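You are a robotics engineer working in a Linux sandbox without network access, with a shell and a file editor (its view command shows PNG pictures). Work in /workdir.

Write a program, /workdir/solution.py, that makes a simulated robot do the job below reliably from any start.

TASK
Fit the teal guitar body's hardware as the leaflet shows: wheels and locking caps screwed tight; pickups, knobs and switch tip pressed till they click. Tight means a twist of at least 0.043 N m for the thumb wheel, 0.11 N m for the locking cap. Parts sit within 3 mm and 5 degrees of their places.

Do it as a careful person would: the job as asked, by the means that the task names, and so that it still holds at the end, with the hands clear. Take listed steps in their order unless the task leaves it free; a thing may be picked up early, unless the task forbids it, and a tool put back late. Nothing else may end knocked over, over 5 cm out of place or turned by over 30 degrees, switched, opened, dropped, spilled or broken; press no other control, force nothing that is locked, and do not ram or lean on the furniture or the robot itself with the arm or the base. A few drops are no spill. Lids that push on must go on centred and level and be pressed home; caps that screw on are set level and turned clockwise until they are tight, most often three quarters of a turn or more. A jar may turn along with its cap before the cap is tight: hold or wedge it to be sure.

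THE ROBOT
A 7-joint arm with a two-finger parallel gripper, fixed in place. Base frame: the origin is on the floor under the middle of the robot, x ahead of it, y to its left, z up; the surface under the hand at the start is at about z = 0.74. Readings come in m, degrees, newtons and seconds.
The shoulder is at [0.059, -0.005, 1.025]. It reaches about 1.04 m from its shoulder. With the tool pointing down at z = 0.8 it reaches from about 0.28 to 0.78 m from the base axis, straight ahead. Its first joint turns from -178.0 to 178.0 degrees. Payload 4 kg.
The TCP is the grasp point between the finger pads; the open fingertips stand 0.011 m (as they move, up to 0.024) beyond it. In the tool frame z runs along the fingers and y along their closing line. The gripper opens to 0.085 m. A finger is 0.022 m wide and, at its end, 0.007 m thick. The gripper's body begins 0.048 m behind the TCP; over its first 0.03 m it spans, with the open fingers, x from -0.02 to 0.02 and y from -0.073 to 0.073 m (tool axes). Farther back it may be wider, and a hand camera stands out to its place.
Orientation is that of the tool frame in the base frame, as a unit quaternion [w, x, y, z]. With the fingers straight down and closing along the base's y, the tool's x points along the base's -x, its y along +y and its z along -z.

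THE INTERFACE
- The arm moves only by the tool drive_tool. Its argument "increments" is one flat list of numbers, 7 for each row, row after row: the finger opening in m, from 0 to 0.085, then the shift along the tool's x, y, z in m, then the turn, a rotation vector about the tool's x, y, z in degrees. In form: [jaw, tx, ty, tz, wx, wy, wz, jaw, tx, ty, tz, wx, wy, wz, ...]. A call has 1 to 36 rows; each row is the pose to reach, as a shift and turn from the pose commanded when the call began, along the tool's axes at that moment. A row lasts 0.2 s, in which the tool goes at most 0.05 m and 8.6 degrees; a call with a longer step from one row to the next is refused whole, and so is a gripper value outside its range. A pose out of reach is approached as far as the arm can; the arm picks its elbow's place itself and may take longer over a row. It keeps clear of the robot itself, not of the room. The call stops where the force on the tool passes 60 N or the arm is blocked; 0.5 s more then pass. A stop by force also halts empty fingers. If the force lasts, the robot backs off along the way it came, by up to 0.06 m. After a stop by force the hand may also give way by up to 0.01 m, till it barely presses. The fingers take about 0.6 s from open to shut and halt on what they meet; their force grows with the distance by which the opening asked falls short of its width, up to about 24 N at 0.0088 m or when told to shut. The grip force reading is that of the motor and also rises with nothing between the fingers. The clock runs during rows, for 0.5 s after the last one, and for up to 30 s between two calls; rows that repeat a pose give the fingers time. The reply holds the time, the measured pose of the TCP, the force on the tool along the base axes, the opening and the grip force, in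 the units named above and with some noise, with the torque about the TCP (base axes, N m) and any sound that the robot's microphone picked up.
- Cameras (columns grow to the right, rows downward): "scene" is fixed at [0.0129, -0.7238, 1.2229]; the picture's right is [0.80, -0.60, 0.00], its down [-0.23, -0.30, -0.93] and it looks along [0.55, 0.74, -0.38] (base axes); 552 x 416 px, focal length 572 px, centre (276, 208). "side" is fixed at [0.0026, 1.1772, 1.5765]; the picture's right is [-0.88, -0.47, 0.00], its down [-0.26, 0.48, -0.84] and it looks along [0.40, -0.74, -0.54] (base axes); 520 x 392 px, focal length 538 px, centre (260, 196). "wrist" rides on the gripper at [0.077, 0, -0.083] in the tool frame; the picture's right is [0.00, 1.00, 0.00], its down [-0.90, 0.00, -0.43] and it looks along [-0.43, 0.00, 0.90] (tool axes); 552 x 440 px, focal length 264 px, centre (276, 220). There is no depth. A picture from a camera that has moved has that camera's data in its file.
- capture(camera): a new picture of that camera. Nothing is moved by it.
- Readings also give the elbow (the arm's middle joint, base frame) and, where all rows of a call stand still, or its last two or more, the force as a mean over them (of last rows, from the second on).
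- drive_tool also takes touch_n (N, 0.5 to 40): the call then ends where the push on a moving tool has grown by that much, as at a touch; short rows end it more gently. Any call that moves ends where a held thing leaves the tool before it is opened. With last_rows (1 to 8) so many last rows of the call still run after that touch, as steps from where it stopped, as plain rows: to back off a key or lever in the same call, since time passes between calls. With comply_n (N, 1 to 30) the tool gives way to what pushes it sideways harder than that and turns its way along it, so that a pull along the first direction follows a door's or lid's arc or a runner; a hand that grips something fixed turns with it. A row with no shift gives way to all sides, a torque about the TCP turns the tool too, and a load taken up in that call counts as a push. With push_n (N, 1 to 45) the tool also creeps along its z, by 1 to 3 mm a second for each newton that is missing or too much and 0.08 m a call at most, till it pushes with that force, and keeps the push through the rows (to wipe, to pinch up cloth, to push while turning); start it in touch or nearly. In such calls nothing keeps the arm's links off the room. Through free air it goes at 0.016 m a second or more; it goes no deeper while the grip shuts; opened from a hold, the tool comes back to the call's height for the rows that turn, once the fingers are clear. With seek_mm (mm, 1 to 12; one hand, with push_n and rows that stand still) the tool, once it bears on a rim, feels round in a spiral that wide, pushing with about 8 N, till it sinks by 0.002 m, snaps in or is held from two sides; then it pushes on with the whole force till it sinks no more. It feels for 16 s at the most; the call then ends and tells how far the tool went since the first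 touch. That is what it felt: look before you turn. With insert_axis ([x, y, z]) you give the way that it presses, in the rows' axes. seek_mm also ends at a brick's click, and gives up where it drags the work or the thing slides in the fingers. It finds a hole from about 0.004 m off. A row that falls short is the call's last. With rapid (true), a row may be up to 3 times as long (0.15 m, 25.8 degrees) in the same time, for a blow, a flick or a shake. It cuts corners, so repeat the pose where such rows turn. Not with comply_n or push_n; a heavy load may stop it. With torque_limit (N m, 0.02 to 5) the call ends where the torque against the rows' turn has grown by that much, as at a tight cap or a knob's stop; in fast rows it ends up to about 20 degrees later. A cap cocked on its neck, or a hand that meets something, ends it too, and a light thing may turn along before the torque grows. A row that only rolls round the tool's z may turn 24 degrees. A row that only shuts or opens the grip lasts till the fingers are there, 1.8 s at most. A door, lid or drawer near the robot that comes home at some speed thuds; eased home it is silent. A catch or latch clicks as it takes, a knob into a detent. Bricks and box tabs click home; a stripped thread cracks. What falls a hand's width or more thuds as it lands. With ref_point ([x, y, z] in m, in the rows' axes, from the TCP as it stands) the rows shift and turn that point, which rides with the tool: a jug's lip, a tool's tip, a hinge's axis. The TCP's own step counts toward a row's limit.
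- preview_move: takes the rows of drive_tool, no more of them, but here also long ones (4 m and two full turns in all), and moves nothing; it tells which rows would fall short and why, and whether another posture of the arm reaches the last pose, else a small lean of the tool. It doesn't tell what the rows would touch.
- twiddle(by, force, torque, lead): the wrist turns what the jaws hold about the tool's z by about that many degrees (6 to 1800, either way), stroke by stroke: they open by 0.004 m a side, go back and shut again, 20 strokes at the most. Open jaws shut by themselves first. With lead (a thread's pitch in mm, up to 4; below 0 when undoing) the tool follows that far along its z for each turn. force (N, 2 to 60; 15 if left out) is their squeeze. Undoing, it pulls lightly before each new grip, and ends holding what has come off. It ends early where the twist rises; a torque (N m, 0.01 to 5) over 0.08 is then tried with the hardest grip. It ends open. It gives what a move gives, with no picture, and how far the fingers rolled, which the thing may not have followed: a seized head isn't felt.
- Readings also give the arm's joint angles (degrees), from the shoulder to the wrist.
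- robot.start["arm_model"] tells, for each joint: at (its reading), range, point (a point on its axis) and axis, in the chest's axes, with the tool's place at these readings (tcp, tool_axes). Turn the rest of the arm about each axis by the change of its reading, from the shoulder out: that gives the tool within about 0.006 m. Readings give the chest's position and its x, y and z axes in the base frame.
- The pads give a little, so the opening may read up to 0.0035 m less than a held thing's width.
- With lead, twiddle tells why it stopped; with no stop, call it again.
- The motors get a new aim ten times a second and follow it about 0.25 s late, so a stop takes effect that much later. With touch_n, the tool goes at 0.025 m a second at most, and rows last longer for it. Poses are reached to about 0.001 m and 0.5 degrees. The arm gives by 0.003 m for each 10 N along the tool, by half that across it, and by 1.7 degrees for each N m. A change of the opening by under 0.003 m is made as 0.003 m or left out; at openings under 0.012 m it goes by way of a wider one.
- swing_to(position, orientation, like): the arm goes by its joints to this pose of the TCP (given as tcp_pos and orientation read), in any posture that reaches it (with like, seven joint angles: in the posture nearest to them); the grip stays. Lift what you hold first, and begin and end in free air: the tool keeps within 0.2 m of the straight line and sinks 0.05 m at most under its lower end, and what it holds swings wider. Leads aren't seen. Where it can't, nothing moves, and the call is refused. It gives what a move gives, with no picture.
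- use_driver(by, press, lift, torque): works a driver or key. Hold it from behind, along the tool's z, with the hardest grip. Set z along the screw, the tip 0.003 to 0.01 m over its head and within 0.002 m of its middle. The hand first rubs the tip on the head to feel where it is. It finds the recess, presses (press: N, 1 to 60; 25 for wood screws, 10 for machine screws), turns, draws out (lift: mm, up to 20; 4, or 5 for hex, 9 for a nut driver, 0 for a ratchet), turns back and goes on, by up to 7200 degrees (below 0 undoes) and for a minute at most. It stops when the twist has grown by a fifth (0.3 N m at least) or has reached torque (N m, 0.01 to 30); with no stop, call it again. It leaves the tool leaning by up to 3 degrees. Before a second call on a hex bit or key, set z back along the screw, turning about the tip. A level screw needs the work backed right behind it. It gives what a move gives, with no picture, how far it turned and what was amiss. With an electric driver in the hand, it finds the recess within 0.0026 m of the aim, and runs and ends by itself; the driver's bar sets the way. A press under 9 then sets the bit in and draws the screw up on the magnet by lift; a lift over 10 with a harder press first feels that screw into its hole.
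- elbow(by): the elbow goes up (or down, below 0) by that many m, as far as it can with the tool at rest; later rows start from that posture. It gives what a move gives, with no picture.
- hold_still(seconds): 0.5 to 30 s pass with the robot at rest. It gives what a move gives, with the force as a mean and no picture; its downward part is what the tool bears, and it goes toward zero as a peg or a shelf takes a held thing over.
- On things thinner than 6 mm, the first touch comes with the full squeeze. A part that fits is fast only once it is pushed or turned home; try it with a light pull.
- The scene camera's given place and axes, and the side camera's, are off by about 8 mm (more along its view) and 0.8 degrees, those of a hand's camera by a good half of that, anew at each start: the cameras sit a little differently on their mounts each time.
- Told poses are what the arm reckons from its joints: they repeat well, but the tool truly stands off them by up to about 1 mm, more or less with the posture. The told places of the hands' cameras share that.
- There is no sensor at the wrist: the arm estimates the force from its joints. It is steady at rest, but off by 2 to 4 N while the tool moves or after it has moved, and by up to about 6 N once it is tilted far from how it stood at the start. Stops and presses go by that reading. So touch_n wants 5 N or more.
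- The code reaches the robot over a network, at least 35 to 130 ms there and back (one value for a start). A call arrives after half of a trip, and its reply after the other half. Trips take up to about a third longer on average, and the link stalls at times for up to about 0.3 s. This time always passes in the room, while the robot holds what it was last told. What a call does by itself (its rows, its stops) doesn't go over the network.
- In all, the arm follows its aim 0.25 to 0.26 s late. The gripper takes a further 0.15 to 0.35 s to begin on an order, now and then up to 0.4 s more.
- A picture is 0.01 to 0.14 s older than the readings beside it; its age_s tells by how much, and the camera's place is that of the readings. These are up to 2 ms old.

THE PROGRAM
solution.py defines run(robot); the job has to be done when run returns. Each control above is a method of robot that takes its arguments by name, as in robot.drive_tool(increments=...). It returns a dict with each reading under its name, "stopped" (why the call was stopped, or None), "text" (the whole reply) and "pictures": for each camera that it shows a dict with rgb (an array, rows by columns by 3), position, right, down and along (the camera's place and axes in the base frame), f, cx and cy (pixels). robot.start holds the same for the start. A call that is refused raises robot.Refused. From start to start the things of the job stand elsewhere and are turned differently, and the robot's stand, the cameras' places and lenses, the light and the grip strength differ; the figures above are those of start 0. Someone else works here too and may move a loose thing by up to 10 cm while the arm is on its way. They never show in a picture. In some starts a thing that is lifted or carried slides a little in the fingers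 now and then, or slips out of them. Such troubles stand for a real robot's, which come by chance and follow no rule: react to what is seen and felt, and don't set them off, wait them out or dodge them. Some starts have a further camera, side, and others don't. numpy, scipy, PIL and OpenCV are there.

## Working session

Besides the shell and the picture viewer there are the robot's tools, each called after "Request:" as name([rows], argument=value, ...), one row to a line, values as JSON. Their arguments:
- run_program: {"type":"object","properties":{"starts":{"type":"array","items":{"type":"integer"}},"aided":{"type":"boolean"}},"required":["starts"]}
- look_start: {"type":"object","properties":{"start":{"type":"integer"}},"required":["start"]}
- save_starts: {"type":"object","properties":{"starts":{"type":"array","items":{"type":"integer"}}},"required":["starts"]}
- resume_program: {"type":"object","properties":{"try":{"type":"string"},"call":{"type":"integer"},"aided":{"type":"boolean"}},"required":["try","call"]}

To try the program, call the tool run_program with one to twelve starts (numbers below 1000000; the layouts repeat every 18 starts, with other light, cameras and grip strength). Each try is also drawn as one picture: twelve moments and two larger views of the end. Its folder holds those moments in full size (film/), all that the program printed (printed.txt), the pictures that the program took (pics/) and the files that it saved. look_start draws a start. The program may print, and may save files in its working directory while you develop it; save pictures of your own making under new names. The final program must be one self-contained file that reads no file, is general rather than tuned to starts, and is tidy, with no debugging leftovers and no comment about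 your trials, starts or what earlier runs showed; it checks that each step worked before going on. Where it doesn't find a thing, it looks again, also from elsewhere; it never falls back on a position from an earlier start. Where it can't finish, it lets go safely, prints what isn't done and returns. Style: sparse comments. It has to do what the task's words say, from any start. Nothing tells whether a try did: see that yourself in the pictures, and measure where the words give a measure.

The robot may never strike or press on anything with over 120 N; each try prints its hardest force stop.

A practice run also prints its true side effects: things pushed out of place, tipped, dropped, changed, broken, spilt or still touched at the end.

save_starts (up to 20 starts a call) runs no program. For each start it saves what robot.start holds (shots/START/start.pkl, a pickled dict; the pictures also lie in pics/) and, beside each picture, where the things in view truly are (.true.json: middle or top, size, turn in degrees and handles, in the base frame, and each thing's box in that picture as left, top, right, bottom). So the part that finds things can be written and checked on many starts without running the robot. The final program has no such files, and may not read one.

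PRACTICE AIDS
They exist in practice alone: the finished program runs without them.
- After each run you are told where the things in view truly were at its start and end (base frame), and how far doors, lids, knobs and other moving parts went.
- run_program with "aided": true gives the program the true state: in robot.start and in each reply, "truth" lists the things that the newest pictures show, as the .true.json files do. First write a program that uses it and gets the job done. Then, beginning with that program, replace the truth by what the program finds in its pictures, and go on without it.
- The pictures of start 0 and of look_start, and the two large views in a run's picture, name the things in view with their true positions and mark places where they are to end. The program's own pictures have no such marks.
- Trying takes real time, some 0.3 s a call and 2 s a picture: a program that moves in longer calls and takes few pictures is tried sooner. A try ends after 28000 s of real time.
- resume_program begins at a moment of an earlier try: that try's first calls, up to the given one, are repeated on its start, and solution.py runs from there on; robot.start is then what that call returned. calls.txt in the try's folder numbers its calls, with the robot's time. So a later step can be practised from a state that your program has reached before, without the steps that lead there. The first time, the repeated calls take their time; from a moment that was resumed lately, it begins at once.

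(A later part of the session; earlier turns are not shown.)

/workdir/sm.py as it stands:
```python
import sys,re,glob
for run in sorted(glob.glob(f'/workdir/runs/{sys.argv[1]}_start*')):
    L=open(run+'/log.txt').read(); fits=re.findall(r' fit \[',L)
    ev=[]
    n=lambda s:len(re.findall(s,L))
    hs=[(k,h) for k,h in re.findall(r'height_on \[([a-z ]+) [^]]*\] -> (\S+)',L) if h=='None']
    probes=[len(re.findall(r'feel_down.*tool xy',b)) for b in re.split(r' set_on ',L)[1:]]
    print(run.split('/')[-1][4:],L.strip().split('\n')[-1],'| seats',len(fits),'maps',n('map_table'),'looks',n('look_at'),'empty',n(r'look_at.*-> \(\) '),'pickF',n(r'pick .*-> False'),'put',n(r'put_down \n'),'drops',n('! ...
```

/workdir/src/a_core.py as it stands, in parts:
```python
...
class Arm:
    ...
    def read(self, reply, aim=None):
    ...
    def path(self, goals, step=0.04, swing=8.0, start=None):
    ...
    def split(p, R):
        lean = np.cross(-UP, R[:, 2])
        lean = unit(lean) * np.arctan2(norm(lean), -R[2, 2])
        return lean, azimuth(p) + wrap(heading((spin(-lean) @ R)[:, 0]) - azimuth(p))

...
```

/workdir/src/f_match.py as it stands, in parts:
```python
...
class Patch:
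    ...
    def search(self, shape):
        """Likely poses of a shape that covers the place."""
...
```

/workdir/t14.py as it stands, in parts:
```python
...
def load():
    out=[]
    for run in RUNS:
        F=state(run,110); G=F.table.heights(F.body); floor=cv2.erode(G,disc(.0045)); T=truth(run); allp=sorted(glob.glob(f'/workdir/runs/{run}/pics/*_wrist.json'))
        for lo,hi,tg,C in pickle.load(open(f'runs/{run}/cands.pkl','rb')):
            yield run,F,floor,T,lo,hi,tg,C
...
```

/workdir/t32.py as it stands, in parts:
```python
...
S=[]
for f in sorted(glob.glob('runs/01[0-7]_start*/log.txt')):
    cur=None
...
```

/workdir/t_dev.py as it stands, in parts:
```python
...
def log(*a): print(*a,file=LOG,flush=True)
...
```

Request:
run_program(starts=[77,139,79,87,81,73,72,74,83,88,89,84])

```text
start 77: the program ran to its end; ended at 1448 s after 721 calls; force stops 0; side effects: none; picture: runs/018_start77/film.png
truly, at the start (base frame, m): guitar body middle [0.462, 0.032, 0.773], turned -93.0 degrees; saddle bridge middle [0.508, 0.298, 0.755], turned -127.0 degrees; stop tailpiece middle [0.362, -0.252, 0.755], turned -172.0 degrees; thumb wheel middle [0.625, 0.279, 0.744], turned 26.0 degrees; locking cap middle [0.483, -0.315, 0.756], turned -90.0 degrees; thumb wheel middle [0.48, 0.373, 0.753], turned -90.0 degrees; locking cap middle [0.65, -0.232, 0.747], turned -122.0 degrees; guitar pickup middle [0.508, -0.241, 0.764], turned -90.0 degrees; guitar pickup middle [0.442, 0.497, 0.755], turned 178.0 degrees; volume knob middle [0.389, -0.403, 0.747], turned -38.0 degrees; volume knob middle [0.626, -0.329, 0.747], turned 178.0 degrees; tone knob middle [0.406, 0.396, 0.756], turned -142.0 degrees; tone knob middle [0.326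, 0.413, 0.752], turned 3.0 degrees; switch tip middle [0.491, -0.287, 0.755], turned -5.0 degrees; brown hardware board middle [0.443, -0.275, 0.744], turned -90.0 degrees; guitar leaflet middle [0.811, 0.008, 0.873], turned -89.0 degrees
truly, at the end (base frame, m): guitar body middle [0.463, 0.031, 0.773], turned -93.0 degrees; saddle bridge middle [0.468, 0.081, 0.799], turned -93.0 degrees; stop tailpiece middle [0.471, 0.13, 0.792], turned -93.0 degrees; thumb wheel middle [0.504, 0.079, 0.788], turned 12.0 degrees; locking cap middle [0.429, 0.132, 0.805], turned -12.0 degrees; thumb wheel middle [0.43, 0.083, 0.788], turned -121.0 degrees; locking cap middle [0.511, 0.127, 0.805], turned -107.0 degrees; guitar pickup middle [0.46, -0.058, 0.78], turned -93.0 degrees; guitar pickup middle [0.465, 0.033, 0.78], turned 87.0 degrees; volume knob middle [0.339, 0.11, 0.791], turned 32.0 degrees; volume knob middle [0.377, 0.076, 0.791], turned -117.0 degrees; tone knob middle [0.383, 0.138, 0.791], turned -167.0 degrees; tone knob middle [0.351, 0.174, 0.791], turned 1.0 degrees; switch tip middle [0.54, -0.125, 0.799], turned -131.0 degrees; brown hardware board middle [0.443, -0.275, 0.744], turned -90.0 degrees; green mini plug middle [0.544, -0.382, 0.754], turned -90.0 degrees

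start 139: the program ran to its end; ended at 1653 s after 823 calls; force stops 0; side effects: none; picture: runs/018_start139/film.png
truly, at the start (base frame, m): guitar body middle [0.593, 0.03, 0.773], turned -90.0 degrees; saddle bridge middle [0.448, 0.43, 0.747], turned 85.0 degrees; stop tailpiece middle [0.523, -0.189, 0.749], turned -92.0 degrees; thumb wheel middle [0.596, 0.496, 0.744], turned 15.0 degrees; locking cap middle [0.642, -0.29, 0.756], turned -106.0 degrees; thumb wheel middle [0.629, 0.394, 0.753], turned 28.0 degrees; locking cap middle [0.468, -0.323, 0.756], turned 149.0 degrees; guitar pickup middle [0.795, -0.245, 0.755], turned 104.0 degrees; guitar pickup middle [0.528, 0.31, 0.764], turned 180.0 degrees; volume knob middle [0.585, -0.438, 0.747], turned -174.0 degrees; volume knob middle [0.49, -0.384, 0.747], turned 130.0 degrees; tone knob middle [0.56, 0.398, 0.756], turned -74.0 degrees; tone knob middle [0.495, 0.459, 0.747], turned 83.0 degrees; switch tip middle [0.625, -0.251, 0.755], turned -50.0 degrees; beige hardware board middle [0.593, 0.345, 0.744], turned -90.0 degrees
truly, at the end (base frame, m): guitar body middle [0.593, 0.029, 0.773], turned -90.0 degrees; saddle bridge middle [0.596, 0.079, 0.799], turned -90.0 degrees; stop tailpiece middle [0.596, 0.127, 0.792], turned -90.0 degrees; thumb wheel middle [0.558, 0.079, 0.788], turned -26.0 degrees; locking cap middle [0.554, 0.127, 0.805], turned -88.0 degrees; thumb wheel middle [0.632, 0.079, 0.788], turned 7.0 degrees; locking cap middle [0.636, 0.127, 0.805], turned -174.0 degrees; guitar pickup middle [0.595, -0.061, 0.78], turned 90.0 degrees; guitar pickup middle [0.595, 0.031, 0.78], turned 90.0 degrees; volume knob middle [0.465, 0.101,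 0.791], turned -119.0 degrees; volume knob middle [0.505, 0.069, 0.791], turned 179.0 degrees; tone knob middle [0.508, 0.131, 0.791], turned -92.0 degrees; tone knob middle [0.474, 0.165, 0.791], turned 61.0 degrees; switch tip middle [0.679, -0.123, 0.799], turned -148.0 degrees; brown hardware board middle [0.593, -0.275, 0.744], turned -90.0 degrees

start 79: the program ran to its end; ended at 1424 s after 713 calls; force stops 0; side effects: none; picture: runs/018_start79/film.png
truly, at the start (base frame, m): guitar body middle [0.511, 0.051, 0.773], turned -90.0 degrees; saddle bridge middle [0.685, 0.339, 0.746], turned 28.0 degrees; stop tailpiece middle [0.423, -0.241, 0.755], turned -90.0 degrees; thumb wheel middle [0.404, 0.333, 0.753], turned 64.0 degrees; locking cap middle [0.533, -0.315, 0.756], turned -90.0 degrees; thumb wheel middle [0.47, 0.365, 0.753], turned -119.0 degrees; locking cap middle [0.354, -0.4, 0.747], turned -132.0 degrees; guitar pickup middle [0.672, -0.322, 0.755], turned 177.0 degrees; guitar pickup middle [0.566, 0.483, 0.755], turned 128.0 degrees; volume knob middle [0.322, -0.244, 0.747], turned -93.0 degrees; volume knob middle [0.319, 0.064, 0.747], turned 43.0 degrees; tone knob middle [0.407, 0.445, 0.747], turned 62.0 degrees; tone knob middle [0.406, 0.391, 0.756], turned 11.0 degrees; switch tip middle [0.484, -0.285, 0.755], turned -5.0 degrees; beige hardware board middle [0.493, 0.345, 0.744], turned -90.0 degrees
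truly, at the end (base frame, m): guitar body middle [0.511, 0.05, 0.773], turned -89.0 degrees; saddle bridge middle [0.513, 0.1, 0.799], turned -90.0 degrees; stop tailpiece middle [0.513, 0.148, 0.792], turned -90.0 degrees; thumb wheel middle [0.55, 0.101, 0.788], turned 34.0 degrees; locking cap middle [0.553, 0.149, 0.805], turned -50.0 degrees; thumb wheel middle [0.476, 0.1, 0.788], turned -143.0 degrees; locking cap middle [0.471, 0.148, 0.805], turned -71.0 degrees; guitar pickup middle [0.514, -0.04, 0.78], turned -89.0 degrees; guitar pickup middle [0.513, 0.052, 0.78], turned 90.0 degrees; volume knob middle [0.423, 0.089, 0.791], turned -30.0 degrees; volume knob middle [0.382, 0.121, 0.791], turned 50.0 degrees; tone knob middle [0.391, 0.185, 0.791], turned 25.0 degrees; tone knob middle [0.425, 0.151, 0.791], turned -19.0 degrees; switch tip middle [0.598, -0.101, 0.799], turned -118.0 degrees; brown hardware board middle [0.493, -0.275, 0.744], turned -90.0 degrees; green mini plug middle [0.594, -0.382, 0.754], turned -90.0 degrees

start 87: the program ran to its end; ended at 1553 s after 745 calls; force stops 0; side effects: none; picture: runs/018_start87/film.png
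truly, at the start (base frame, m): guitar body middle [0.475, -0.029, 0.773], turned -89.0 degrees; saddle bridge middle [0.274, 0.274, 0.746], turned 33.0 degrees; stop tailpiece middle [0.373, -0.291, 0.755], turned -90.0 degrees; thumb wheel middle [0.386, 0.458, 0.744], turned -116.0 degrees; locking cap middle [0.483, -0.365, 0.756], turned -90.0 degrees; thumb wheel middle [0.404, 0.296, 0.753], turned -4.0 degrees; locking cap middle [0.398, -0.46, 0.747], turned 83.0 degrees; guitar pickup middle [0.613, -0.333, 0.755], turned 7.0 degrees; guitar pickup middle [0.627, 0.238, 0.755], turned 81.0 degrees; volume knob middle [0.308, -0.404, 0.752], turned -30.0 degrees; volume knob middle [0.278, -0.299, 0.747], turned 21.0 degrees; tone knob middle [0.333, 0.414, 0.747], turned -6.0 degrees; tone knob middle [0.356, 0.364, 0.756], turned 159.0 degrees; switch tip middle [0.404, -0.372, 0.755], turned 163.0 degrees; guitar leaflet middle [0.82, 0.021, 0.873], turned -90.0 degrees; beige hardware board middle [0.445, 0.297, 0.744], turned -89.0 degrees
truly, at the end (base frame, m): guitar body middle [0.474, -0.029, 0.773], turned -89.0 degrees; saddle bridge middle [0.476, 0.021, 0.799], turned -89.0 degrees; stop tailpiece middle [0.475, 0.069, 0.792], turned -89.0 degrees; thumb wheel middle [0.512, 0.022, 0.788], turned -168.0 degrees; locking cap middle [0.515, 0.07, 0.805], turned -62.0 degrees; thumb wheel middle [0.438, 0.02, 0.788], turned -33.0 degrees; locking cap middle [0.433, 0.068, 0.805], turned 134.0 degrees; guitar pickup middle [0.478, -0.119, 0.78], turned 91.0 degrees; guitar pickup middle [0.476, -0.027, 0.78], turned 91.0 degrees; volume knob middle [0.344, 0.04, 0.791], turned 110.0 degrees; volume knob middle [0.385, 0.009, 0.791], turned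 55.0 degrees; tone knob middle [0.352, 0.104, 0.791], turned -47.0 degrees; tone knob middle [0.387, 0.071, 0.791], turned 119.0 degrees; switch tip middle [0.563, -0.179, 0.799], turned 123.0 degrees; brown hardware board middle [0.443, -0.325, 0.744], turned -90.0 degrees; guitar leaflet middle [0.82, 0.021, 0.873], turned -90.0 degrees

start 81: the program ran to its end; ended at 1812 s after 987 calls; force stops 0; side effects: none; picture: runs/018_start81/film.png
truly, at the start (base frame, m): guitar body middle [0.585, -0.175, 0.773], turned -87.0 degrees; saddle bridge middle [0.581, 0.278, 0.746], turned 113.0 degrees; stop tailpiece middle [0.449, -0.474, 0.755], turned 34.0 degrees; thumb wheel middle [0.716, 0.179, 0.744], turned -117.0 degrees; locking cap middle [0.592, -0.493, 0.756], turned 13.0 degrees; thumb wheel middle [0.553, 0.171, 0.753], turned 76.0 degrees; locking cap middle [0.37, -0.483, 0.747], turned -91.0 degrees; guitar pickup middle [0.506, -0.605, 0.755], turned 73.0 degrees; guitar pickup middle [0.469, 0.081, 0.764], turned 84.0 degrees; volume knob middle [0.385, -0.583, 0.747], turned -45.0 degrees; volume knob middle [0.667, -0.527, 0.756], turned 108.0 degrees; tone knob middle [0.5, 0.253, 0.747], turned -14.0 degrees; tone knob middle [0.433, 0.185, 0.756], turned -90.0 degrees; switch tip middle [0.547, -0.489, 0.755], turned 134.0 degrees; beige hardware board middle [0.543, 0.145, 0.744], turned -90.0 degrees
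truly, at the end (base frame, m): guitar body middle [0.585, -0.175, 0.773], turned -87.0 degrees; saddle bridge middle [0.585, -0.124, 0.799], turned 93.0 degrees; stop tailpiece middle [0.582, -0.076, 0.792], turned 92.0 degrees; thumb wheel middle [0.621, -0.123, 0.788], turned -139.0 degrees; locking cap middle [0.541, -0.078, 0.805], turned 27.0 degrees; thumb wheel middle [0.548, -0.126, 0.788], turned 48.0 degrees; locking cap middle [0.623, -0.075, 0.805], turned -59.0 degrees; guitar pickup middle [0.591, -0.264, 0.78], turned 92.0 degrees; guitar pickup middle [0.587, -0.172, 0.78], turned 93.0 degrees; volume knob middle [0.495, -0.138, 0.791], turned -1.0 degrees; volume knob middle [0.454, -0.108, 0.791], turned 177.0 degrees; tone knob middle [0.46, -0.044, 0.791], turned -54.0 degrees; tone knob middle [0.495, -0.076, 0.791], turned -126.0 degrees; switch tip middle [0.677, -0.323, 0.799], turned -126.0 degrees; brown hardware board middle [0.543, -0.475, 0.744], turned -90.0 degrees

start 73: the program ran to its end; ended at 1504 s after 742 calls; force stops 0; side effects: none; picture: runs/018_start73/film.png
truly, at the start (base frame, m): guitar body middle [0.523, -0.02, 0.773], turned -90.0 degrees; saddle bridge middle [0.495, 0.432, 0.746], turned 118.0 degrees; stop tailpiece middle [0.423, -0.291, 0.755], turned -90.0 degrees; thumb wheel middle [0.583, 0.443, 0.744], turned 164.0 degrees; locking cap middle [0.533, -0.365, 0.756], turned -90.0 degrees; thumb wheel middle [0.498, 0.336, 0.753], turned -109.0 degrees; locking cap middle [0.401, -0.413, 0.749], turned -7.0 degrees; guitar pickup middle [0.615, -0.347, 0.764], turned -115.0 degrees; guitar pickup middle [0.657, 0.254, 0.76], turned 88.0 degrees; volume knob middle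 [0.429, -0.357, 0.756], turned 171.0 degrees; volume knob middle [0.691, -0.266, 0.747], turned -51.0 degrees; tone knob middle [0.456, 0.335, 0.756], turned -90.0 degrees; tone knob middle [0.412, 0.404, 0.747], turned 171.0 degrees; switch tip middle [0.483, -0.365, 0.757], turned -90.0 degrees; brown hardware board middle [0.493, -0.325, 0.744], turned -90.0 degrees; green mini plug middle [0.594, -0.432, 0.754], turned -90.0 degrees
truly, at the end (base frame, m): guitar body middle [0.523, -0.02, 0.773], turned -90.0 degrees; saddle bridge middle [0.525, 0.03, 0.799], turned 90.0 degrees; stop tailpiece middle [0.525, 0.077, 0.792], turned -90.0 degrees; thumb wheel middle [0.562, 0.03, 0.788], turned 131.0 degrees; locking cap middle [0.566, 0.078, 0.805], turned -67.0 degrees; thumb wheel middle [0.488, 0.03, 0.788], turned -136.0 degrees; locking cap middle [0.484, 0.078, 0.805], turned 178.0 degrees; guitar pickup middle [0.525, -0.11, 0.78], turned -90.0 degrees; guitar pickup middle [0.525, -0.018, 0.78], turned 90.0 degrees; volume knob middle [0.435, 0.02, 0.791], turned -137.0 degrees; volume knob middle [0.395, 0.052, 0.791], turned -18.0 degrees; tone knob middle [0.438, 0.082, 0.791], turned -116.0 degrees; tone knob middle [0.404, 0.116, 0.791], turned 145.0 degrees; switch tip middle [0.609, -0.172, 0.799], turned -59.0 degrees; brown hardware board middle [0.493, -0.325, 0.744], turned -90.0 degrees

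start 72: the program ran to its end; ended at 1577 s after 804 calls; force stops 0; side effects: none; picture: runs/018_start72/film.png
truly, at the start (base frame, m): guitar body middle [0.621, 0.143, 0.773], turned -89.0 degrees; saddle bridge middle [0.788, 0.522, 0.746], turned -160.0 degrees; stop tailpiece middle [0.497, -0.104, 0.755], turned 76.0 degrees; thumb wheel middle [0.497, 0.472, 0.753], turned -49.0 degrees; locking cap middle [0.64, -0.203, 0.756], turned -89.0 degrees; thumb wheel middle [0.575, 0.444, 0.753], turned -68.0 degrees; locking cap middle [0.428, -0.234, 0.747], turned -97.0 degrees; guitar pickup middle [0.663, -0.128, 0.764], turned -89.0 degrees; guitar pickup middle [0.44, 0.394, 0.761], turned 91.0 degrees; volume knob middle [0.538, -0.351, 0.747], turned -132.0 degrees; volume knob middle [0.477, -0.284, 0.747], turned 62.0 degrees; tone knob middle [0.57, 0.484, 0.756], turned -170.0 degrees; tone knob middle [0.49, 0.521, 0.753], turned -97.0 degrees; switch tip middle [0.59, -0.204, 0.757], turned -89.0 degrees; brown hardware board middle [0.599, -0.164, 0.744], turned -89.0 degrees; green mini plug middle [0.694, -0.282, 0.754], turned -90.0 degrees
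truly, at the end (base frame, m): guitar body middle [0.621, 0.143, 0.773], turned -89.0 degrees; saddle bridge middle [0.623, 0.193, 0.799], turned 91.0 degrees; stop tailpiece middle [0.623, 0.241, 0.792], turned 91.0 degrees; thumb wheel middle [0.66, 0.193, 0.788], turned -128.0 degrees; locking cap middle [0.581, 0.24, 0.805], turned -65.0 degrees; thumb wheel middle [0.586, 0.192, 0.788], turned -104.0 degrees; locking cap middle [0.663, 0.242, 0.805], turned -64.0 degrees; guitar pickup middle [0.624, 0.053, 0.78], turned -89.0 degrees; guitar pickup middle [0.623, 0.145, 0.78], turned 91.0 degrees; volume knob middle [0.492, 0.213, 0.791], turned -70.0 degrees; volume knob middle [0.533, 0.182, 0.791], turned 114.0 degrees; tone knob middle [0.535, 0.244, 0.791], turned 178.0 degrees; tone knob middle [0.5, 0.277, 0.791], turned -145.0 degrees; switch tip middle [0.709, -0.008, 0.799], turned -59.0 degrees; brown hardware board middle [0.599, -0.164, 0.744], turned -89.0 degrees

start 74: the program ran to its end; ended at 1953 s after 992 calls; force stops 0; side effects: none; picture: runs/018_start74/film.png
truly, at the start (base frame, m): guitar body middle [0.643, 0.13, 0.773], turned -90.0 degrees; saddle bridge middle [0.484, 0.422, 0.746], turned -20.0 degrees; stop tailpiece middle [0.588, -0.12, 0.755], turned -73.0 degrees; thumb wheel middle [0.539, 0.363, 0.744], turned -160.0 degrees; locking cap middle [0.683, -0.215, 0.756], turned -90.0 degrees; thumb wheel middle [0.644, 0.484, 0.753], turned -173.0 degrees; locking cap middle [0.687, -0.254, 0.747], turned -55.0 degrees; guitar pickup middle [0.514, -0.344, 0.755], turned -32.0 degrees; guitar pickup middle [0.849, 0.409, 0.755], turned 59.0 degrees; volume knob middle [0.64, -0.337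, 0.747], turned 24.0 degrees; volume knob middle [0.587, -0.272, 0.747], turned 89.0 degrees; tone knob middle [0.555, 0.525, 0.752], turned -5.0 degrees; tone knob middle [0.533, 0.485, 0.756], turned -90.0 degrees; switch tip middle [0.651, -0.225, 0.755], turned 155.0 degrees
truly, at the end (base frame, m): guitar body middle [0.643, 0.129, 0.773], turned -90.0 degrees; saddle bridge middle [0.646, 0.179, 0.799], turned -90.0 degrees; stop tailpiece middle [0.646, 0.227, 0.792], turned -90.0 degrees; thumb wheel middle [0.682, 0.179, 0.788], turned 157.0 degrees; locking cap middle [0.686, 0.227, 0.805], turned -87.0 degrees; thumb wheel middle [0.608, 0.179, 0.788], turned 174.0 degrees; locking cap middle [0.604, 0.227, 0.805], turned 47.0 degrees; guitar pickup middle [0.645, 0.039, 0.78], turned 90.0 degrees; guitar pickup middle [0.645, 0.131, 0.78], turned 90.0 degrees; volume knob middle [0.555, 0.169, 0.791], turned 66.0 degrees; volume knob middle [0.515, 0.201, 0.791], turned -174.0 degrees; tone knob middle [0.524, 0.265, 0.791], turned -19.0 degrees; tone knob middle [0.558, 0.231, 0.791], turned -108.0 degrees; switch tip middle [0.729, -0.022, 0.799], turned 178.0 degrees; brown hardware board middle [0.643, -0.175, 0.744], turned -90.0 degrees

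start 83: the program ran to its end; ended at 1452 s after 708 calls; force stops 0; side effects: none; picture: runs/018_start83/film.png
truly, at the start (base frame, m): guitar body middle [0.516, -0.009, 0.773], turned -85.0 degrees; saddle bridge middle [0.413, 0.29, 0.755], turned -94.0 degrees; stop tailpiece middle [0.423, -0.291, 0.755], turned -90.0 degrees; thumb wheel middle [0.694, 0.247, 0.744], turned -104.0 degrees; locking cap middle [0.533, -0.365, 0.756], turned -90.0 degrees; thumb wheel middle [0.517, 0.265, 0.753], turned 124.0 degrees; locking cap middle [0.568, -0.359, 0.756], turned 77.0 degrees; guitar pickup middle [0.378, -0.436, 0.755], turned 50.0 degrees; guitar pickup middle [0.593, 0.451, 0.755], turned 170.0 degrees; volume knob middle [0.694, -0.327, 0.747], turned -2.0 degrees; volume knob middle [0.635, -0.38, 0.753], turned 54.0 degrees; tone knob middle [0.375, 0.395, 0.747], turned 0.0 degrees; tone knob middle [0.461, 0.406, 0.747], turned 27.0 degrees; switch tip middle [0.483, -0.365, 0.757], turned -90.0 degrees; beige hardware board middle [0.493, 0.295, 0.744], turned -90.0 degrees
truly, at the end (base frame, m): guitar body middle [0.516, -0.009, 0.773], turned -85.0 degrees; saddle bridge middle [0.514, 0.042, 0.799], turned -85.0 degrees; stop tailpiece middle [0.51, 0.09, 0.792], turned -85.0 degrees; thumb wheel middle [0.55, 0.045, 0.788], turned -115.0 degrees; locking cap middle [0.55, 0.093, 0.805], turned -75.0 degrees; thumb wheel middle [0.477, 0.038, 0.788], turned 97.0 degrees; locking cap middle [0.469, 0.086, 0.805], turned 104.0 degrees; guitar pickup middle [0.526, -0.098, 0.78], turned 95.0 degrees; guitar pickup middle [0.518, -0.006, 0.78], turned 95.0 degrees; volume knob middle [0.425, 0.024, 0.791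], turned 34.0 degrees; volume knob middle [0.382, 0.052, 0.791], turned 122.0 degrees; tone knob middle [0.422, 0.086, 0.791], turned -52.0 degrees; tone knob middle [0.386, 0.117, 0.791], turned -6.0 degrees; switch tip middle [0.615, -0.153, 0.799], turned -60.0 degrees; brown hardware board middle [0.493, -0.325, 0.744], turned -90.0 degrees; guitar leaflet middle [0.831, -0.024, 0.873], turned -89.0 degrees

start 88: the program ran to its end; ended at 1631 s after 807 calls; force stops 0; side effects: none; picture: runs/018_start88/film.png
truly, at the start (base frame, m): guitar body middle [0.601, 0.12, 0.773], turned -90.0 degrees; saddle bridge middle [0.488, 0.445, 0.755], turned 93.0 degrees; stop tailpiece middle [0.523, -0.141, 0.755], turned -90.0 degrees; thumb wheel middle [0.44, 0.362, 0.744], turned -18.0 degrees; locking cap middle [0.628, -0.19, 0.756], turned -116.0 degrees; thumb wheel middle [0.615, 0.399, 0.753], turned -13.0 degrees; locking cap middle [0.525, -0.317, 0.747], turned 121.0 degrees; guitar pickup middle [0.658, -0.141, 0.764], turned -90.0 degrees; guitar pickup middle [0.602, 0.601, 0.755], turned 83.0 degrees; volume knob middle [0.798, -0.127, 0.747], turned -10.0 degrees; volume knob middle [0.427, -0.179, 0.747], turned -107.0 degrees; tone knob middle [0.563, 0.481, 0.756], turned -92.0 degrees; tone knob middle [0.485, 0.523, 0.752], turned 145.0 degrees; switch tip middle [0.564, -0.196, 0.755], turned 135.0 degrees; brown hardware board middle [0.593, -0.175, 0.744], turned -90.0 degrees
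truly, at the end (base frame, m): guitar body middle [0.601, 0.119, 0.773], turned -90.0 degrees; saddle bridge middle [0.603, 0.169, 0.799], turned 90.0 degrees; stop tailpiece middle [0.602, 0.217, 0.792], turned -90.0 degrees; thumb wheel middle [0.639, 0.17, 0.788], turned -50.0 degrees; locking cap middle [0.561, 0.217, 0.805], turned -37.0 degrees; thumb wheel middle [0.565, 0.169, 0.788], turned -31.0 degrees; locking cap middle [0.643, 0.218, 0.805], turned 158.0 degrees; guitar pickup middle [0.603, 0.029, 0.78], turned -90.0 degrees; guitar pickup middle [0.603, 0.121, 0.78], turned 90.0 degrees; volume knob middle [0.472, 0.19, 0.791], turned 40.0 degrees; volume knob middle [0.512, 0.159, 0.791], turned -68.0 degrees; tone knob middle [0.515, 0.221, 0.791], turned -113.0 degrees; tone knob middle [0.481, 0.254, 0.791], turned 72.0 degrees; switch tip middle [0.688, -0.032, 0.799], turned -145.0 degrees; brown hardware board middle [0.593, -0.175, 0.744], turned -90.0 degrees

start 89: the program ran to its end; ended at 1484 s after 765 calls; force stops 0; side effects: none; picture: runs/018_start89/film.png
truly, at the start (base frame, m): guitar body middle [0.551, -0.069, 0.773], turned -88.0 degrees; saddle bridge middle [0.732, 0.178, 0.746], turned 91.0 degrees; stop tailpiece middle [0.473, -0.341, 0.755], turned -90.0 degrees; thumb wheel middle [0.575, 0.393, 0.744], turned -87.0 degrees; locking cap middle [0.533, -0.382, 0.756], turned 169.0 degrees; thumb wheel middle [0.584, 0.24, 0.753], turned -54.0 degrees; locking cap middle [0.559, -0.502, 0.747], turned -15.0 degrees; guitar pickup middle [0.596, -0.399, 0.764], turned 180.0 degrees; guitar pickup middle [0.663, 0.29, 0.764], turned -31.0 degrees; volume knob middle [0.72, -0.429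, 0.747], turned 164.0 degrees; volume knob middle [0.605, -0.324, 0.756], turned -65.0 degrees; tone knob middle [0.442, 0.289, 0.756], turned 9.0 degrees; tone knob middle [0.48, 0.376, 0.747], turned 112.0 degrees; switch tip middle [0.533, -0.415, 0.757], turned -90.0 degrees; brown hardware board middle [0.543, -0.375, 0.744], turned -90.0 degrees
truly, at the end (base frame, m): guitar body middle [0.551, -0.069, 0.773], turned -88.0 degrees; saddle bridge middle [0.552, -0.018, 0.799], turned 92.0 degrees; stop tailpiece middle [0.55, 0.03, 0.792], turned -88.0 degrees; thumb wheel middle [0.588, -0.018, 0.788], turned -122.0 degrees; locking cap middle [0.509, 0.028, 0.805], turned -160.0 degrees; thumb wheel middle [0.514, -0.02, 0.788], turned -86.0 degrees; locking cap middle [0.591, 0.03, 0.805], turned 13.0 degrees; guitar pickup middle [0.556, -0.159, 0.78], turned -88.0 degrees; guitar pickup middle [0.553, -0.067, 0.78], turned -88.0 degrees; volume knob middle [0.421, -0.001, 0.791], turned -152.0 degrees; volume knob middle [0.462, -0.032, 0.791], turned -35.0 degrees; tone knob middle [0.428, 0.063, 0.791], turned -20.0 degrees; tone knob middle [0.463, 0.03, 0.791], turned 70.0 degrees; switch tip middle [0.642, -0.218, 0.799], turned -67.0 degrees; brown hardware board middle [0.543, -0.375, 0.744], turned -90.0 degrees; beige hardware board middle [0.543, 0.245, 0.744], turned -90.0 degrees

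start 84: the program ran to its end; ended at 1695 s after 871 calls; force stops 0; side effects: none; picture: runs/018_start84/film.png
truly, at the start (base frame, m): guitar body middle [0.643, 0.03, 0.773], turned -90.0 degrees; saddle bridge middle [0.573, 0.274, 0.754], turned -72.0 degrees; stop tailpiece middle [0.573, -0.241, 0.755], turned -90.0 degrees; thumb wheel middle [0.572, 0.332, 0.753], turned 118.0 degrees; locking cap middle [0.683, -0.315, 0.756], turned -90.0 degrees; thumb wheel middle [0.654, 0.33, 0.753], turned 76.0 degrees; locking cap middle [0.651, -0.395, 0.747], turned 84.0 degrees; guitar pickup middle [0.719, -0.24, 0.764], turned 56.0 degrees; guitar pickup middle [0.718, 0.5, 0.755], turned 131.0 degrees; volume knob middle [0.513, -0.368, 0.747], turned -24.0 degrees; volume knob middle [0.595, -0.418, 0.747], turned 8.0 degrees; tone knob middle [0.616, 0.425, 0.752], turned -36.0 degrees; tone knob middle [0.564, 0.474, 0.747], turned -9.0 degrees; switch tip middle [0.648, -0.231, 0.755], turned -11.0 degrees; brown hardware board middle [0.643, -0.275, 0.744], turned -90.0 degrees
truly, at the end (base frame, m): guitar body middle [0.643, 0.03, 0.773], turned -90.0 degrees; saddle bridge middle [0.646, 0.08, 0.799], turned -90.0 degrees; stop tailpiece middle [0.645, 0.128, 0.792], turned -90.0 degrees; thumb wheel middle [0.682, 0.08, 0.788], turned 92.0 degrees; locking cap middle [0.604, 0.128, 0.805], turned -68.0 degrees; thumb wheel middle [0.608, 0.08, 0.788], turned 64.0 degrees; locking cap middle [0.686, 0.128, 0.805], turned 111.0 degrees; guitar pickup middle [0.645, -0.06, 0.78], turned 90.0 degrees; guitar pickup middle [0.645, 0.032, 0.78], turned 90.0 degrees; volume knob middle [0.555, 0.07, 0.791], turned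 62.0 degrees; volume knob middle [0.515, 0.102, 0.791], turned 59.0 degrees; tone knob middle [0.524, 0.166, 0.791], turned -65.0 degrees; tone knob middle [0.558, 0.132, 0.791], turned -33.0 degrees; switch tip middle [0.729, -0.122, 0.799], turned -133.0 degrees; brown hardware board middle [0.643, -0.275, 0.744], turned -90.0 degrees
```

```bash
cd /workdir && python3 sm.py 018 | cut -c1-170 && cp solution.py sol_018_dev.py && rm -rf src_018 && cp -r src src_018 && sed -i 's/01\[0-7\]_start/018_start/' t32.py && python3 t32.py; python3 - <<'E'
import pickle,numpy as np
S=pickle.load(open('/workdir/seq.pkl','rb'))
for s in S:
    if len(s['P'])>3 or s['kind']=='switch tip' and s['P']: print(s['run'],s['kind'],s['ok'],' '.join('(%.1f %.1f %.1f)'%tuple(p) for p in s['P']))
E
grep -h "RAISED\|! drive_tool  \|press_on_top" runs/018*/log.txt | cut -c1-220
```

```text
start139 END 823 206 1652.7 2027 | seats 13 maps 1 looks 18 empty 0 pickF 0 put 6 drops 0 recover 0 ontop 0 hNone [] probes 3 | 
start72 END 804 196 1576.8 1964 | seats 13 maps 1 looks 17 empty 1 pickF 0 put 3 drops 0 recover 0 ontop 0 hNone [] probes 8 | 
start73 END 742 194 1504.4 1862 | seats 13 maps 1 looks 16 empty 2 pickF 0 put 2 drops 0 recover 0 ontop 0 hNone [] probes 3 | 
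start74 END 992 252 1953.0 2202 | seats 13 maps 2 looks 23 empty 2 pickF 0 put 8 drops 3 recover 3 ontop 0 hNone [] probes 4 | 
start77 END 721 182 1447.9 1754 | seats 13 maps 1 looks 14 empty 0 pickF 0 put 2 drops 0 recover 0 ontop 0 hNone [] probes 4 | 
start79 END 713 185 1424.2 1738 | seats 13 maps 1 looks 15 empty 0 pickF 0 put 3 drops 0 recover 0 ontop 0 hNone [] probes 2 | 
start81 END 987 265 1812.0 2155 | seats 13 maps 2 looks 26 empty 6 pickF 0 put 7 drops 0 recover 0 ontop 0 hNone [] probes 3 | 
start83 END 708 182 1451.9 1777 | seats 13 maps 1 looks 15 empty 0 pickF 1 put 1 drops 0 recover 0 ontop 0 hNone [] probes 4 | 
start84 END 871 223 1694.6 2065 | seats 13 maps 1 looks 21 empty 4 pickF 0 put 5 drops 0 recover 0 ontop 0 hNone [] probes 7 | 
start87 END 745 193 1553.2 1878 | seats 13 maps 1 looks 16 empty 0 pickF 0 put 3 drops 0 recover 0 ontop 0 hNone [] probes 3 | 
start88 END 807 206 1631.2 2007 | seats 13 maps 1 looks 16 empty 0 pickF 0 put 6 drops 1 recover 1 ontop 0 hNone [] probes 2 | 
start89 END 765 194 1484.2 1816 | seats 13 maps 1 looks 17 empty 2 pickF 0 put 2 drops 2 recover 2 ontop 0 hNone [] probes 4 | 
thumb wheel 24 first 20 <=3 23 <=8 24 fail 0
   final mean [ 0.02 -0.08] sd [0.61 0.5 ]
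    [((0.5), 2, (-0.5), (0.0)), ((1.0), 1, (0.0), (0.0))]
saddle bridge 12 first 11 <=3 12 <=8 12 fail 0
   final mean [-0.05  0.05] sd [0.3  0.38]
stop tailpiece 12 first 12 <=3 12 <=8 12 fail 0
   final mean [ 0.11 -0.01] sd [0.38 0.33]
locking cap 24 first 20 <=3 24 <=8 24 fail 0
   final mean [-0.07 -0.07] sd [0.46 0.49]
pickup 24 first 17 <=3 23 <=8 24 fail 0
   final mean [-0.41  0.15] sd [0.37 0.45]
    [((0.5), 2, (-1.5), (0.2)), ((2.0), 1, (0.0), (0.0))]
knob 48 first 26 <=3 37 <=8 48 fail 0
   final mean [-0.13 -0.02] sd [0.4  0.51]
    [((0.0), 10, (-1.1), (0.5)), ((0.5), 17, (-0.8), (0.4)), ((1.0), 9, (-0.4), (0.5)), ((1.5), 3, (0.0), (0.0)), ((2.0), 2, (0.0), (0.0))]
switch tip 12 first 11 <=3 12 <=8 12 fail 0
   final mean [0.19 0.15] sd [0.35 0.67]
018_start139 switch tip True (-0.3 -0.5 15.8)
018_start72 cream pickup True (-0.3 0.2 -1.7) (0.6 -0.8 -0.0) (-0.1 0.4 -1.4) (-0.7 0.9 -15.7)
018_start72 volume knob True (-0.1 0.1 8.7) (-0.0 -0.1 9.0) (-0.4 0.6 9.1) (0.8 0.4 10.0) (-0.2 -0.3 3.5)
018_start72 tone knob True (0.1 0.2 9.1) (-0.4 -0.1 9.0) (-0.5 -0.8 9.9) (-0.1 0.8 8.7) (-0.2 0.6 8.9) (-0.3 0.9 8.3) (-1.0 1.4 7.9) (-0.8 1.3 3.1)
018_start72 switch tip True (0.5 0.6 15.0)
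018_start73 switch tip True (0.5 -0.3 14.8)
018_start74 volume knob True (0.4 -0.4 9.2) (-0.2 -0.1 9.5) (0.6 -0.1 9.6) (0.3 -1.1 1.6)
018_start74 switch tip True (0.0 -0.3 15.9)
018_start77 thumb wheel True (0.1 -0.0 19.8) (-0.3 -0.1 19.9) (0.4 0.6 20.3) (-0.4 -0.6 4.8)
018_start77 tone knob True (-0.0 0.2 9.7) (-0.0 -0.6 9.5) (1.0 -0.8 10.8) (-0.8 0.2 3.1)
018_start77 switch tip True (0.0 0.1 18.4) (-0.3 -0.1 14.3)
018_start79 switch tip True (0.4 -0.5 14.8)
018_start81 switch tip True (0.6 0.7 15.7)
018_start83 tone knob True (0.5 0.4 9.2) (-0.1 0.2 9.0) (0.3 -0.3 9.9) (-0.2 0.6 3.3)
018_start83 switch tip True (-0.4 1.4 14.7)
018_start84 volume knob True (0.3 0.5 9.8) (-0.2 -0.3 9.3) (0.6 -0.4 10.5) (-0.1 -0.0 4.3)
018_start84 tone knob True (0.0 0.2 9.4) (0.1 -0.3 8.9) (-0.3 -0.4 8.9) (0.0 -0.6 9.3) (-0.4 -0.4 9.4) (0.2 -0.9 9.7) (-0.5 -0.3 3.6)
018_start84 switch tip True (-0.0 0.1 15.2)
018_start87 switch tip True (0.4 0.8 14.9)
018_start88 switch tip True (0.5 -0.9 15.1)
018_start89 volume knob True (-0.0 -0.5 10.4) (-0.2 0.5 9.4) (-0.6 0.9 9.5) (-0.3 0.7 3.8)
018_start89 volume knob True (-0.5 0.6 9.3) (0.6 0.4 10.5) (-1.1 -0.0 9.6) (-1.0 0.6 3.8)
018_start89 tone knob True (-0.4 0.4 9.4) (0.5 -0.1 10.6) (-0.5 0.9 8.9) (-0.6 1.1 4.0)
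018_start89 tone knob True (1.0 0.6 9.7) (0.2 0.5 9.6) (0.1 -0.5 10.6) (-0.1 1.1 3.7)
018_start89 switch tip True (0.4 0.8 15.5)
      ! drive_tool  [0.6366, 0.2069, 0.8392] 0.0 [-0.1, 0.4, 0.6] ['stopped in row 17: the held thing left the tool; the commanded pose is now ']
    set_on RAISED Trouble stopped in row 17: the held thing left the tool
      ! drive_tool  [0.7723, 0.4071, 0.8338] 0.016 [1.3, -1.0, 1.6] ['stopped in row 7: the held thing left the tool; the commanded pose is now t']
      put_down RAISED Trouble stopped in row 7: the held thing left the tool
    fetch RAISED Trouble stopped in row 7: the held thing left the tool
      ! drive_tool  [0.6125, -0.3163, 0.8177] 0.0 [1.5, -0.5, 1.0] ['stopped in row 10: the held thing left the tool; the commanded pose is now ']
      put_down RAISED Trouble stopped in row 10: the held thing left the tool
    fetch RAISED Trouble stopped in row 10: the held thing left the tool
      ! drive_tool  [0.5636, -0.3116, 0.7888] 0.0 [3.0, 1.8, 0.4] ['stopped in row 22: the held thing left the tool; the commanded pose is now ']
      put_down RAISED Trouble stopped in row 22: the held thing left the tool
    fetch RAISED Trouble stopped in row 22: the held thing left the tool
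      ! drive_tool  [0.5154, -0.3819, 0.8359] 0.0248 [0.4, 2.1, -1.1] ['stopped in row 18: the held thing left the tool; the commanded pose is now ']
      put_down RAISED Trouble stopped in row 18: the held thing left the tool
    set_on RAISED Trouble stopped in row 18: the held thing left the tool
      ! drive_tool  [0.5924, -0.3752, 0.8367] 0.0 [1.7, 0.5, 1.2] ['stopped in row 5: the held thing left the tool; the commanded pose is now t']
    set_on RAISED Trouble stopped in row 5: the held thing left the tool
```

View /workdir/runs/018_start139/film.png

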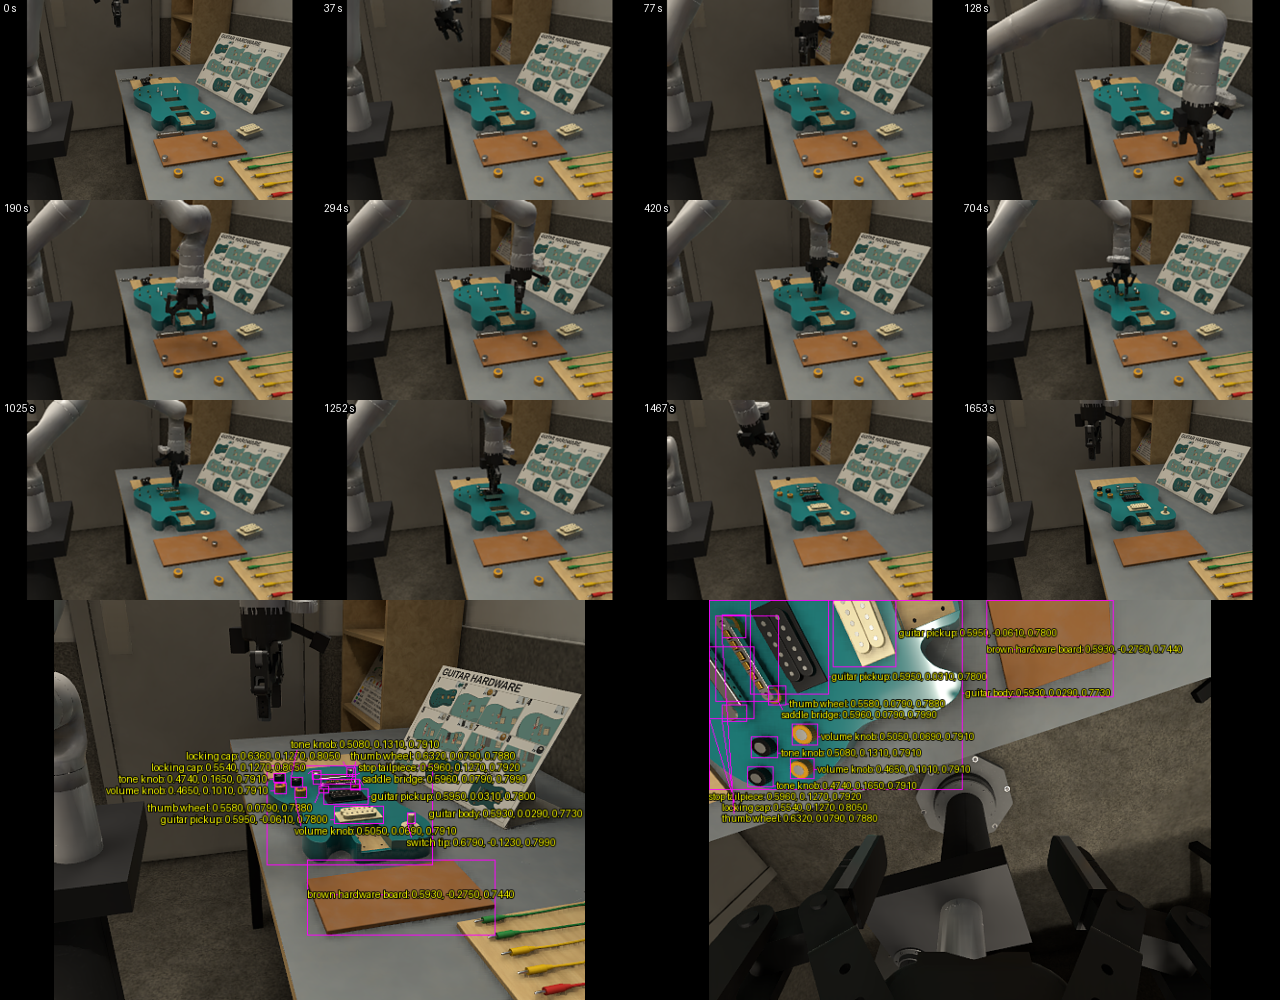

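```bash
cd /workdir && python3 - <<'E'
import glob,re
for f in sorted(glob.glob('runs/01*/log.txt')):
    L=open(f).read().split('\n')
    for i,l in enumerate(L):
        if 'left the tool' in l and l.strip().startswith('!'):
            pk=[x for x in L[:i] if ' pick <' in x][-1]; m=re.search(r'pick <([a-z ]+) \[.*?\] (T\d+).*straight=(\w+) (tilt\d+)',pk)
            nx=[re.search(r'pick (<.*?>)',x)[1] for x in L[i:] if ' pick <'+m[1] in x][:1]
            j=[k for k in range(i,len(L)) if ' pick <' in L[k]][:1]
            nl=sum('look_at' in x for x in L[i:j[0]]) if j else None
            print(f.split('/')[1],m.groups(),re.search(r'\[.*?\] \S+',l)[0],'->',nx,'looks',nl)
E
grep -h twiddle runs/018_start8[34]/log.txt | head -8; python3 - <<'E'
import json
d=json.load(open('/workdir/shots/3/pics/000_scene.true.json')) if __import__('os').path.exists('/workdir/shots/3/pics/000_scene.true.json') else None
print(d and d.keys(), d and d['things'][:2])
E
ls shots/3/pics
```

```text
014_start38 ('locking cap', 'T0', 'False', 'tilt20') [0.5909, -0.3864, 0.7832] 0.0 -> ['<locking cap [0.5899, -0.3862, 0.7472] T0 s0.90>'] looks 1
014_start40 ('locking cap', 'T0', 'True', 'tilt0') [0.5997, 0.0083, 0.8421] 0.0 -> ['<locking cap [0.6034, -0.0118, 0.7888] T0 s0.87>'] looks 1
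014_start46 ('switch tip', 'T180', 'False', 'tilt36') [0.4672, -0.4806, 0.82] 0.0 -> ['<switch tip [0.5931, -0.4942, 0.7477] T180 s0.72>'] looks 2
014_start46 ('switch tip', 'T84', 'False', 'tilt36') [0.4559, -0.495, 0.8201] 0.0 -> ['<switch tip [0.4869, -0.4579, 0.7454] T85 s0.79>'] looks 2
014_start49 ('saddle bridge', 'T93', 'False', 'tilt3') [0.6182, 0.3428, 0.8184] 0.0 -> ['<saddle bridge [0.6175, 0.3383, 0.7557] T90 s0.69>'] looks 1
014_start52 ('switch tip', 'T84', 'False', 'tilt36') [0.5323, -0.2616, 0.8223] 0.0 -> ['<switch tip [0.5676, -0.2285, 0.7551] T91 s0.84>'] looks 2
015_start85 ('stop tailpiece', 'T180', 'False', 'tilt10') [0.5127, -0.4655, 0.821] 0.0 -> ['<stop tailpiece [0.4962, -0.4989, 0.7486] T90 s0.66>'] looks 1
017_start56 ('black pickup', 'T0', 'True', 'tilt0') [0.601, 0.3005, 0.8534] 0.0 -> ['<black pickup [0.5975, 0.3167, 0.7975] T0 s0.72>'] looks 1
017_start62 ('cream pickup', 'T0', 'True', 'tilt0') [0.5341, -0.3338, 0.8372] 0.0 -> ['<cream pickup [0.5155, -0.3709, 0.7599] T17 s0.76>'] looks 1
017_start64 ('locking cap', 'T0', 'True', 'tilt0') [0.5253, -0.3539, 0.8174] 0.0 -> ['<locking cap [0.5109, -0.383, 0.7551] T0 s0.84>'] looks 2
017_start68 ('thumb wheel', 'T0', 'True', 'tilt0') [0.5735, 0.3239, 0.8146] 0.0 -> ['<thumb wheel [0.5713, 0.3566, 0.7529] T0 s0.91>'] looks 2
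018_start74 ('saddle bridge', 'T0', 'True', 'tilt0') [0.6366, 0.2069, 0.8392] 0.0 -> ['<saddle bridge [0.6271, 0.2442, 0.7883] T0 s0.84>'] looks 1
018_start74 ('black pickup', 'T2', 'False', 'tilt43') [0.7723, 0.4071, 0.8338] 0.016 -> ['<black pickup [0.8071, 0.416, 0.7608] T9 s0.70>'] looks 1
018_start74 ('switch tip', 'T90', 'False', 'tilt0') [0.6125, -0.3163, 0.8177] 0.0 -> ['<switch tip [0.5403, -0.3193, 0.7457] T90 s0.78>'] looks 2
018_start88 ('switch tip', 'T90', 'False', 'tilt28') [0.5636, -0.3116, 0.7888] 0.0 -> ['<switch tip [0.5979, -0.3054, 0.7454] T90 s0.83>'] looks 1
018_start89 ('black pickup', 'T0', 'True', 'tilt0') [0.5154, -0.3819, 0.8359] 0.0248 -> ['<black pickup [0.5265, -0.3537, 0.7644] T0 s0.71>'] looks 1
018_start89 ('cream pickup', 'T0', 'True', 'tilt0') [0.5924, -0.3752, 0.8367] 0.0 -> ['<cream pickup [0.5897, -0.4004, 0.7645] T0 s0.64>'] looks 1
      ! twiddle  [0.5508, 0.0431, 0.8113] 0.0312 [0.5, 1.1, -0.2] ['fingers rolled: 920.0']
      ! twiddle  [0.551, 0.0434, 0.8109] 0.0307 [0.8, 0.2, -1.8] ['fingers rolled: 144.0', 'stopped: the twist at the wrist rose to the torque asked for']
      ! twiddle  [0.551, 0.0433, 0.811] 0.0316 [0.5, 0.6, 0.7] ['fingers rolled: 2.0', 'stopped: the twist at the wrist rose to the torque asked for']
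      ! twiddle  [0.477, 0.0371, 0.8105] 0.0312 [-0.4, 1.4, -0.7] ['fingers rolled: 940.0']
      ! twiddle  [0.4768, 0.0369, 0.8103] 0.0307 [0.4, 0.2, 0.3] ['fingers rolled: 120.0', 'stopped: the twist at the wrist rose to the torque asked for']
      ! twiddle  [0.4767, 0.0369, 0.8103] 0.0316 [1.3, -0.8, 1.4] ['fingers rolled: 1.0', 'stopped: the twist at the wrist rose to the torque asked for']
      ! twiddle  [0.5505, 0.0919, 0.8253] 0.0281 [0.3, 2.3, 0.4] ['fingers rolled: 920.0']
      ! twiddle  [0.5509, 0.0919, 0.8243] 0.0276 [1.2, 0.8, -1.3] ['fingers rolled: 153.0', 'stopped: the twist at the wrist rose to the torque asked for']
dict_keys(['time_s', 'things']) [{'name': 'guitar body', 'centre': [0.512, 0.083, 0.773], 'size': [0.412, 0.308, 0.066], 'yaw': -93.0, 'tilt': 0, 'foot_top_z': [0.74, 0.806], 'box': [220, 223, 415, 302]}, {'name': 'saddle bridge', 'centre': [0.438, 0.364, 0.755], 'size': [0.014, 0.088, 0.013], 'yaw': -89.0, 'tilt': 0, 'foot_top_z': [0.749, 0.762], 'box': [208, 290, 239, 311]}]
000_scene.json
000_scene.png
000_scene.true.json
000_side.json
000_side.png
000_side.true.json
000_wrist.json
000_wrist.png
000_wrist.true.json
```

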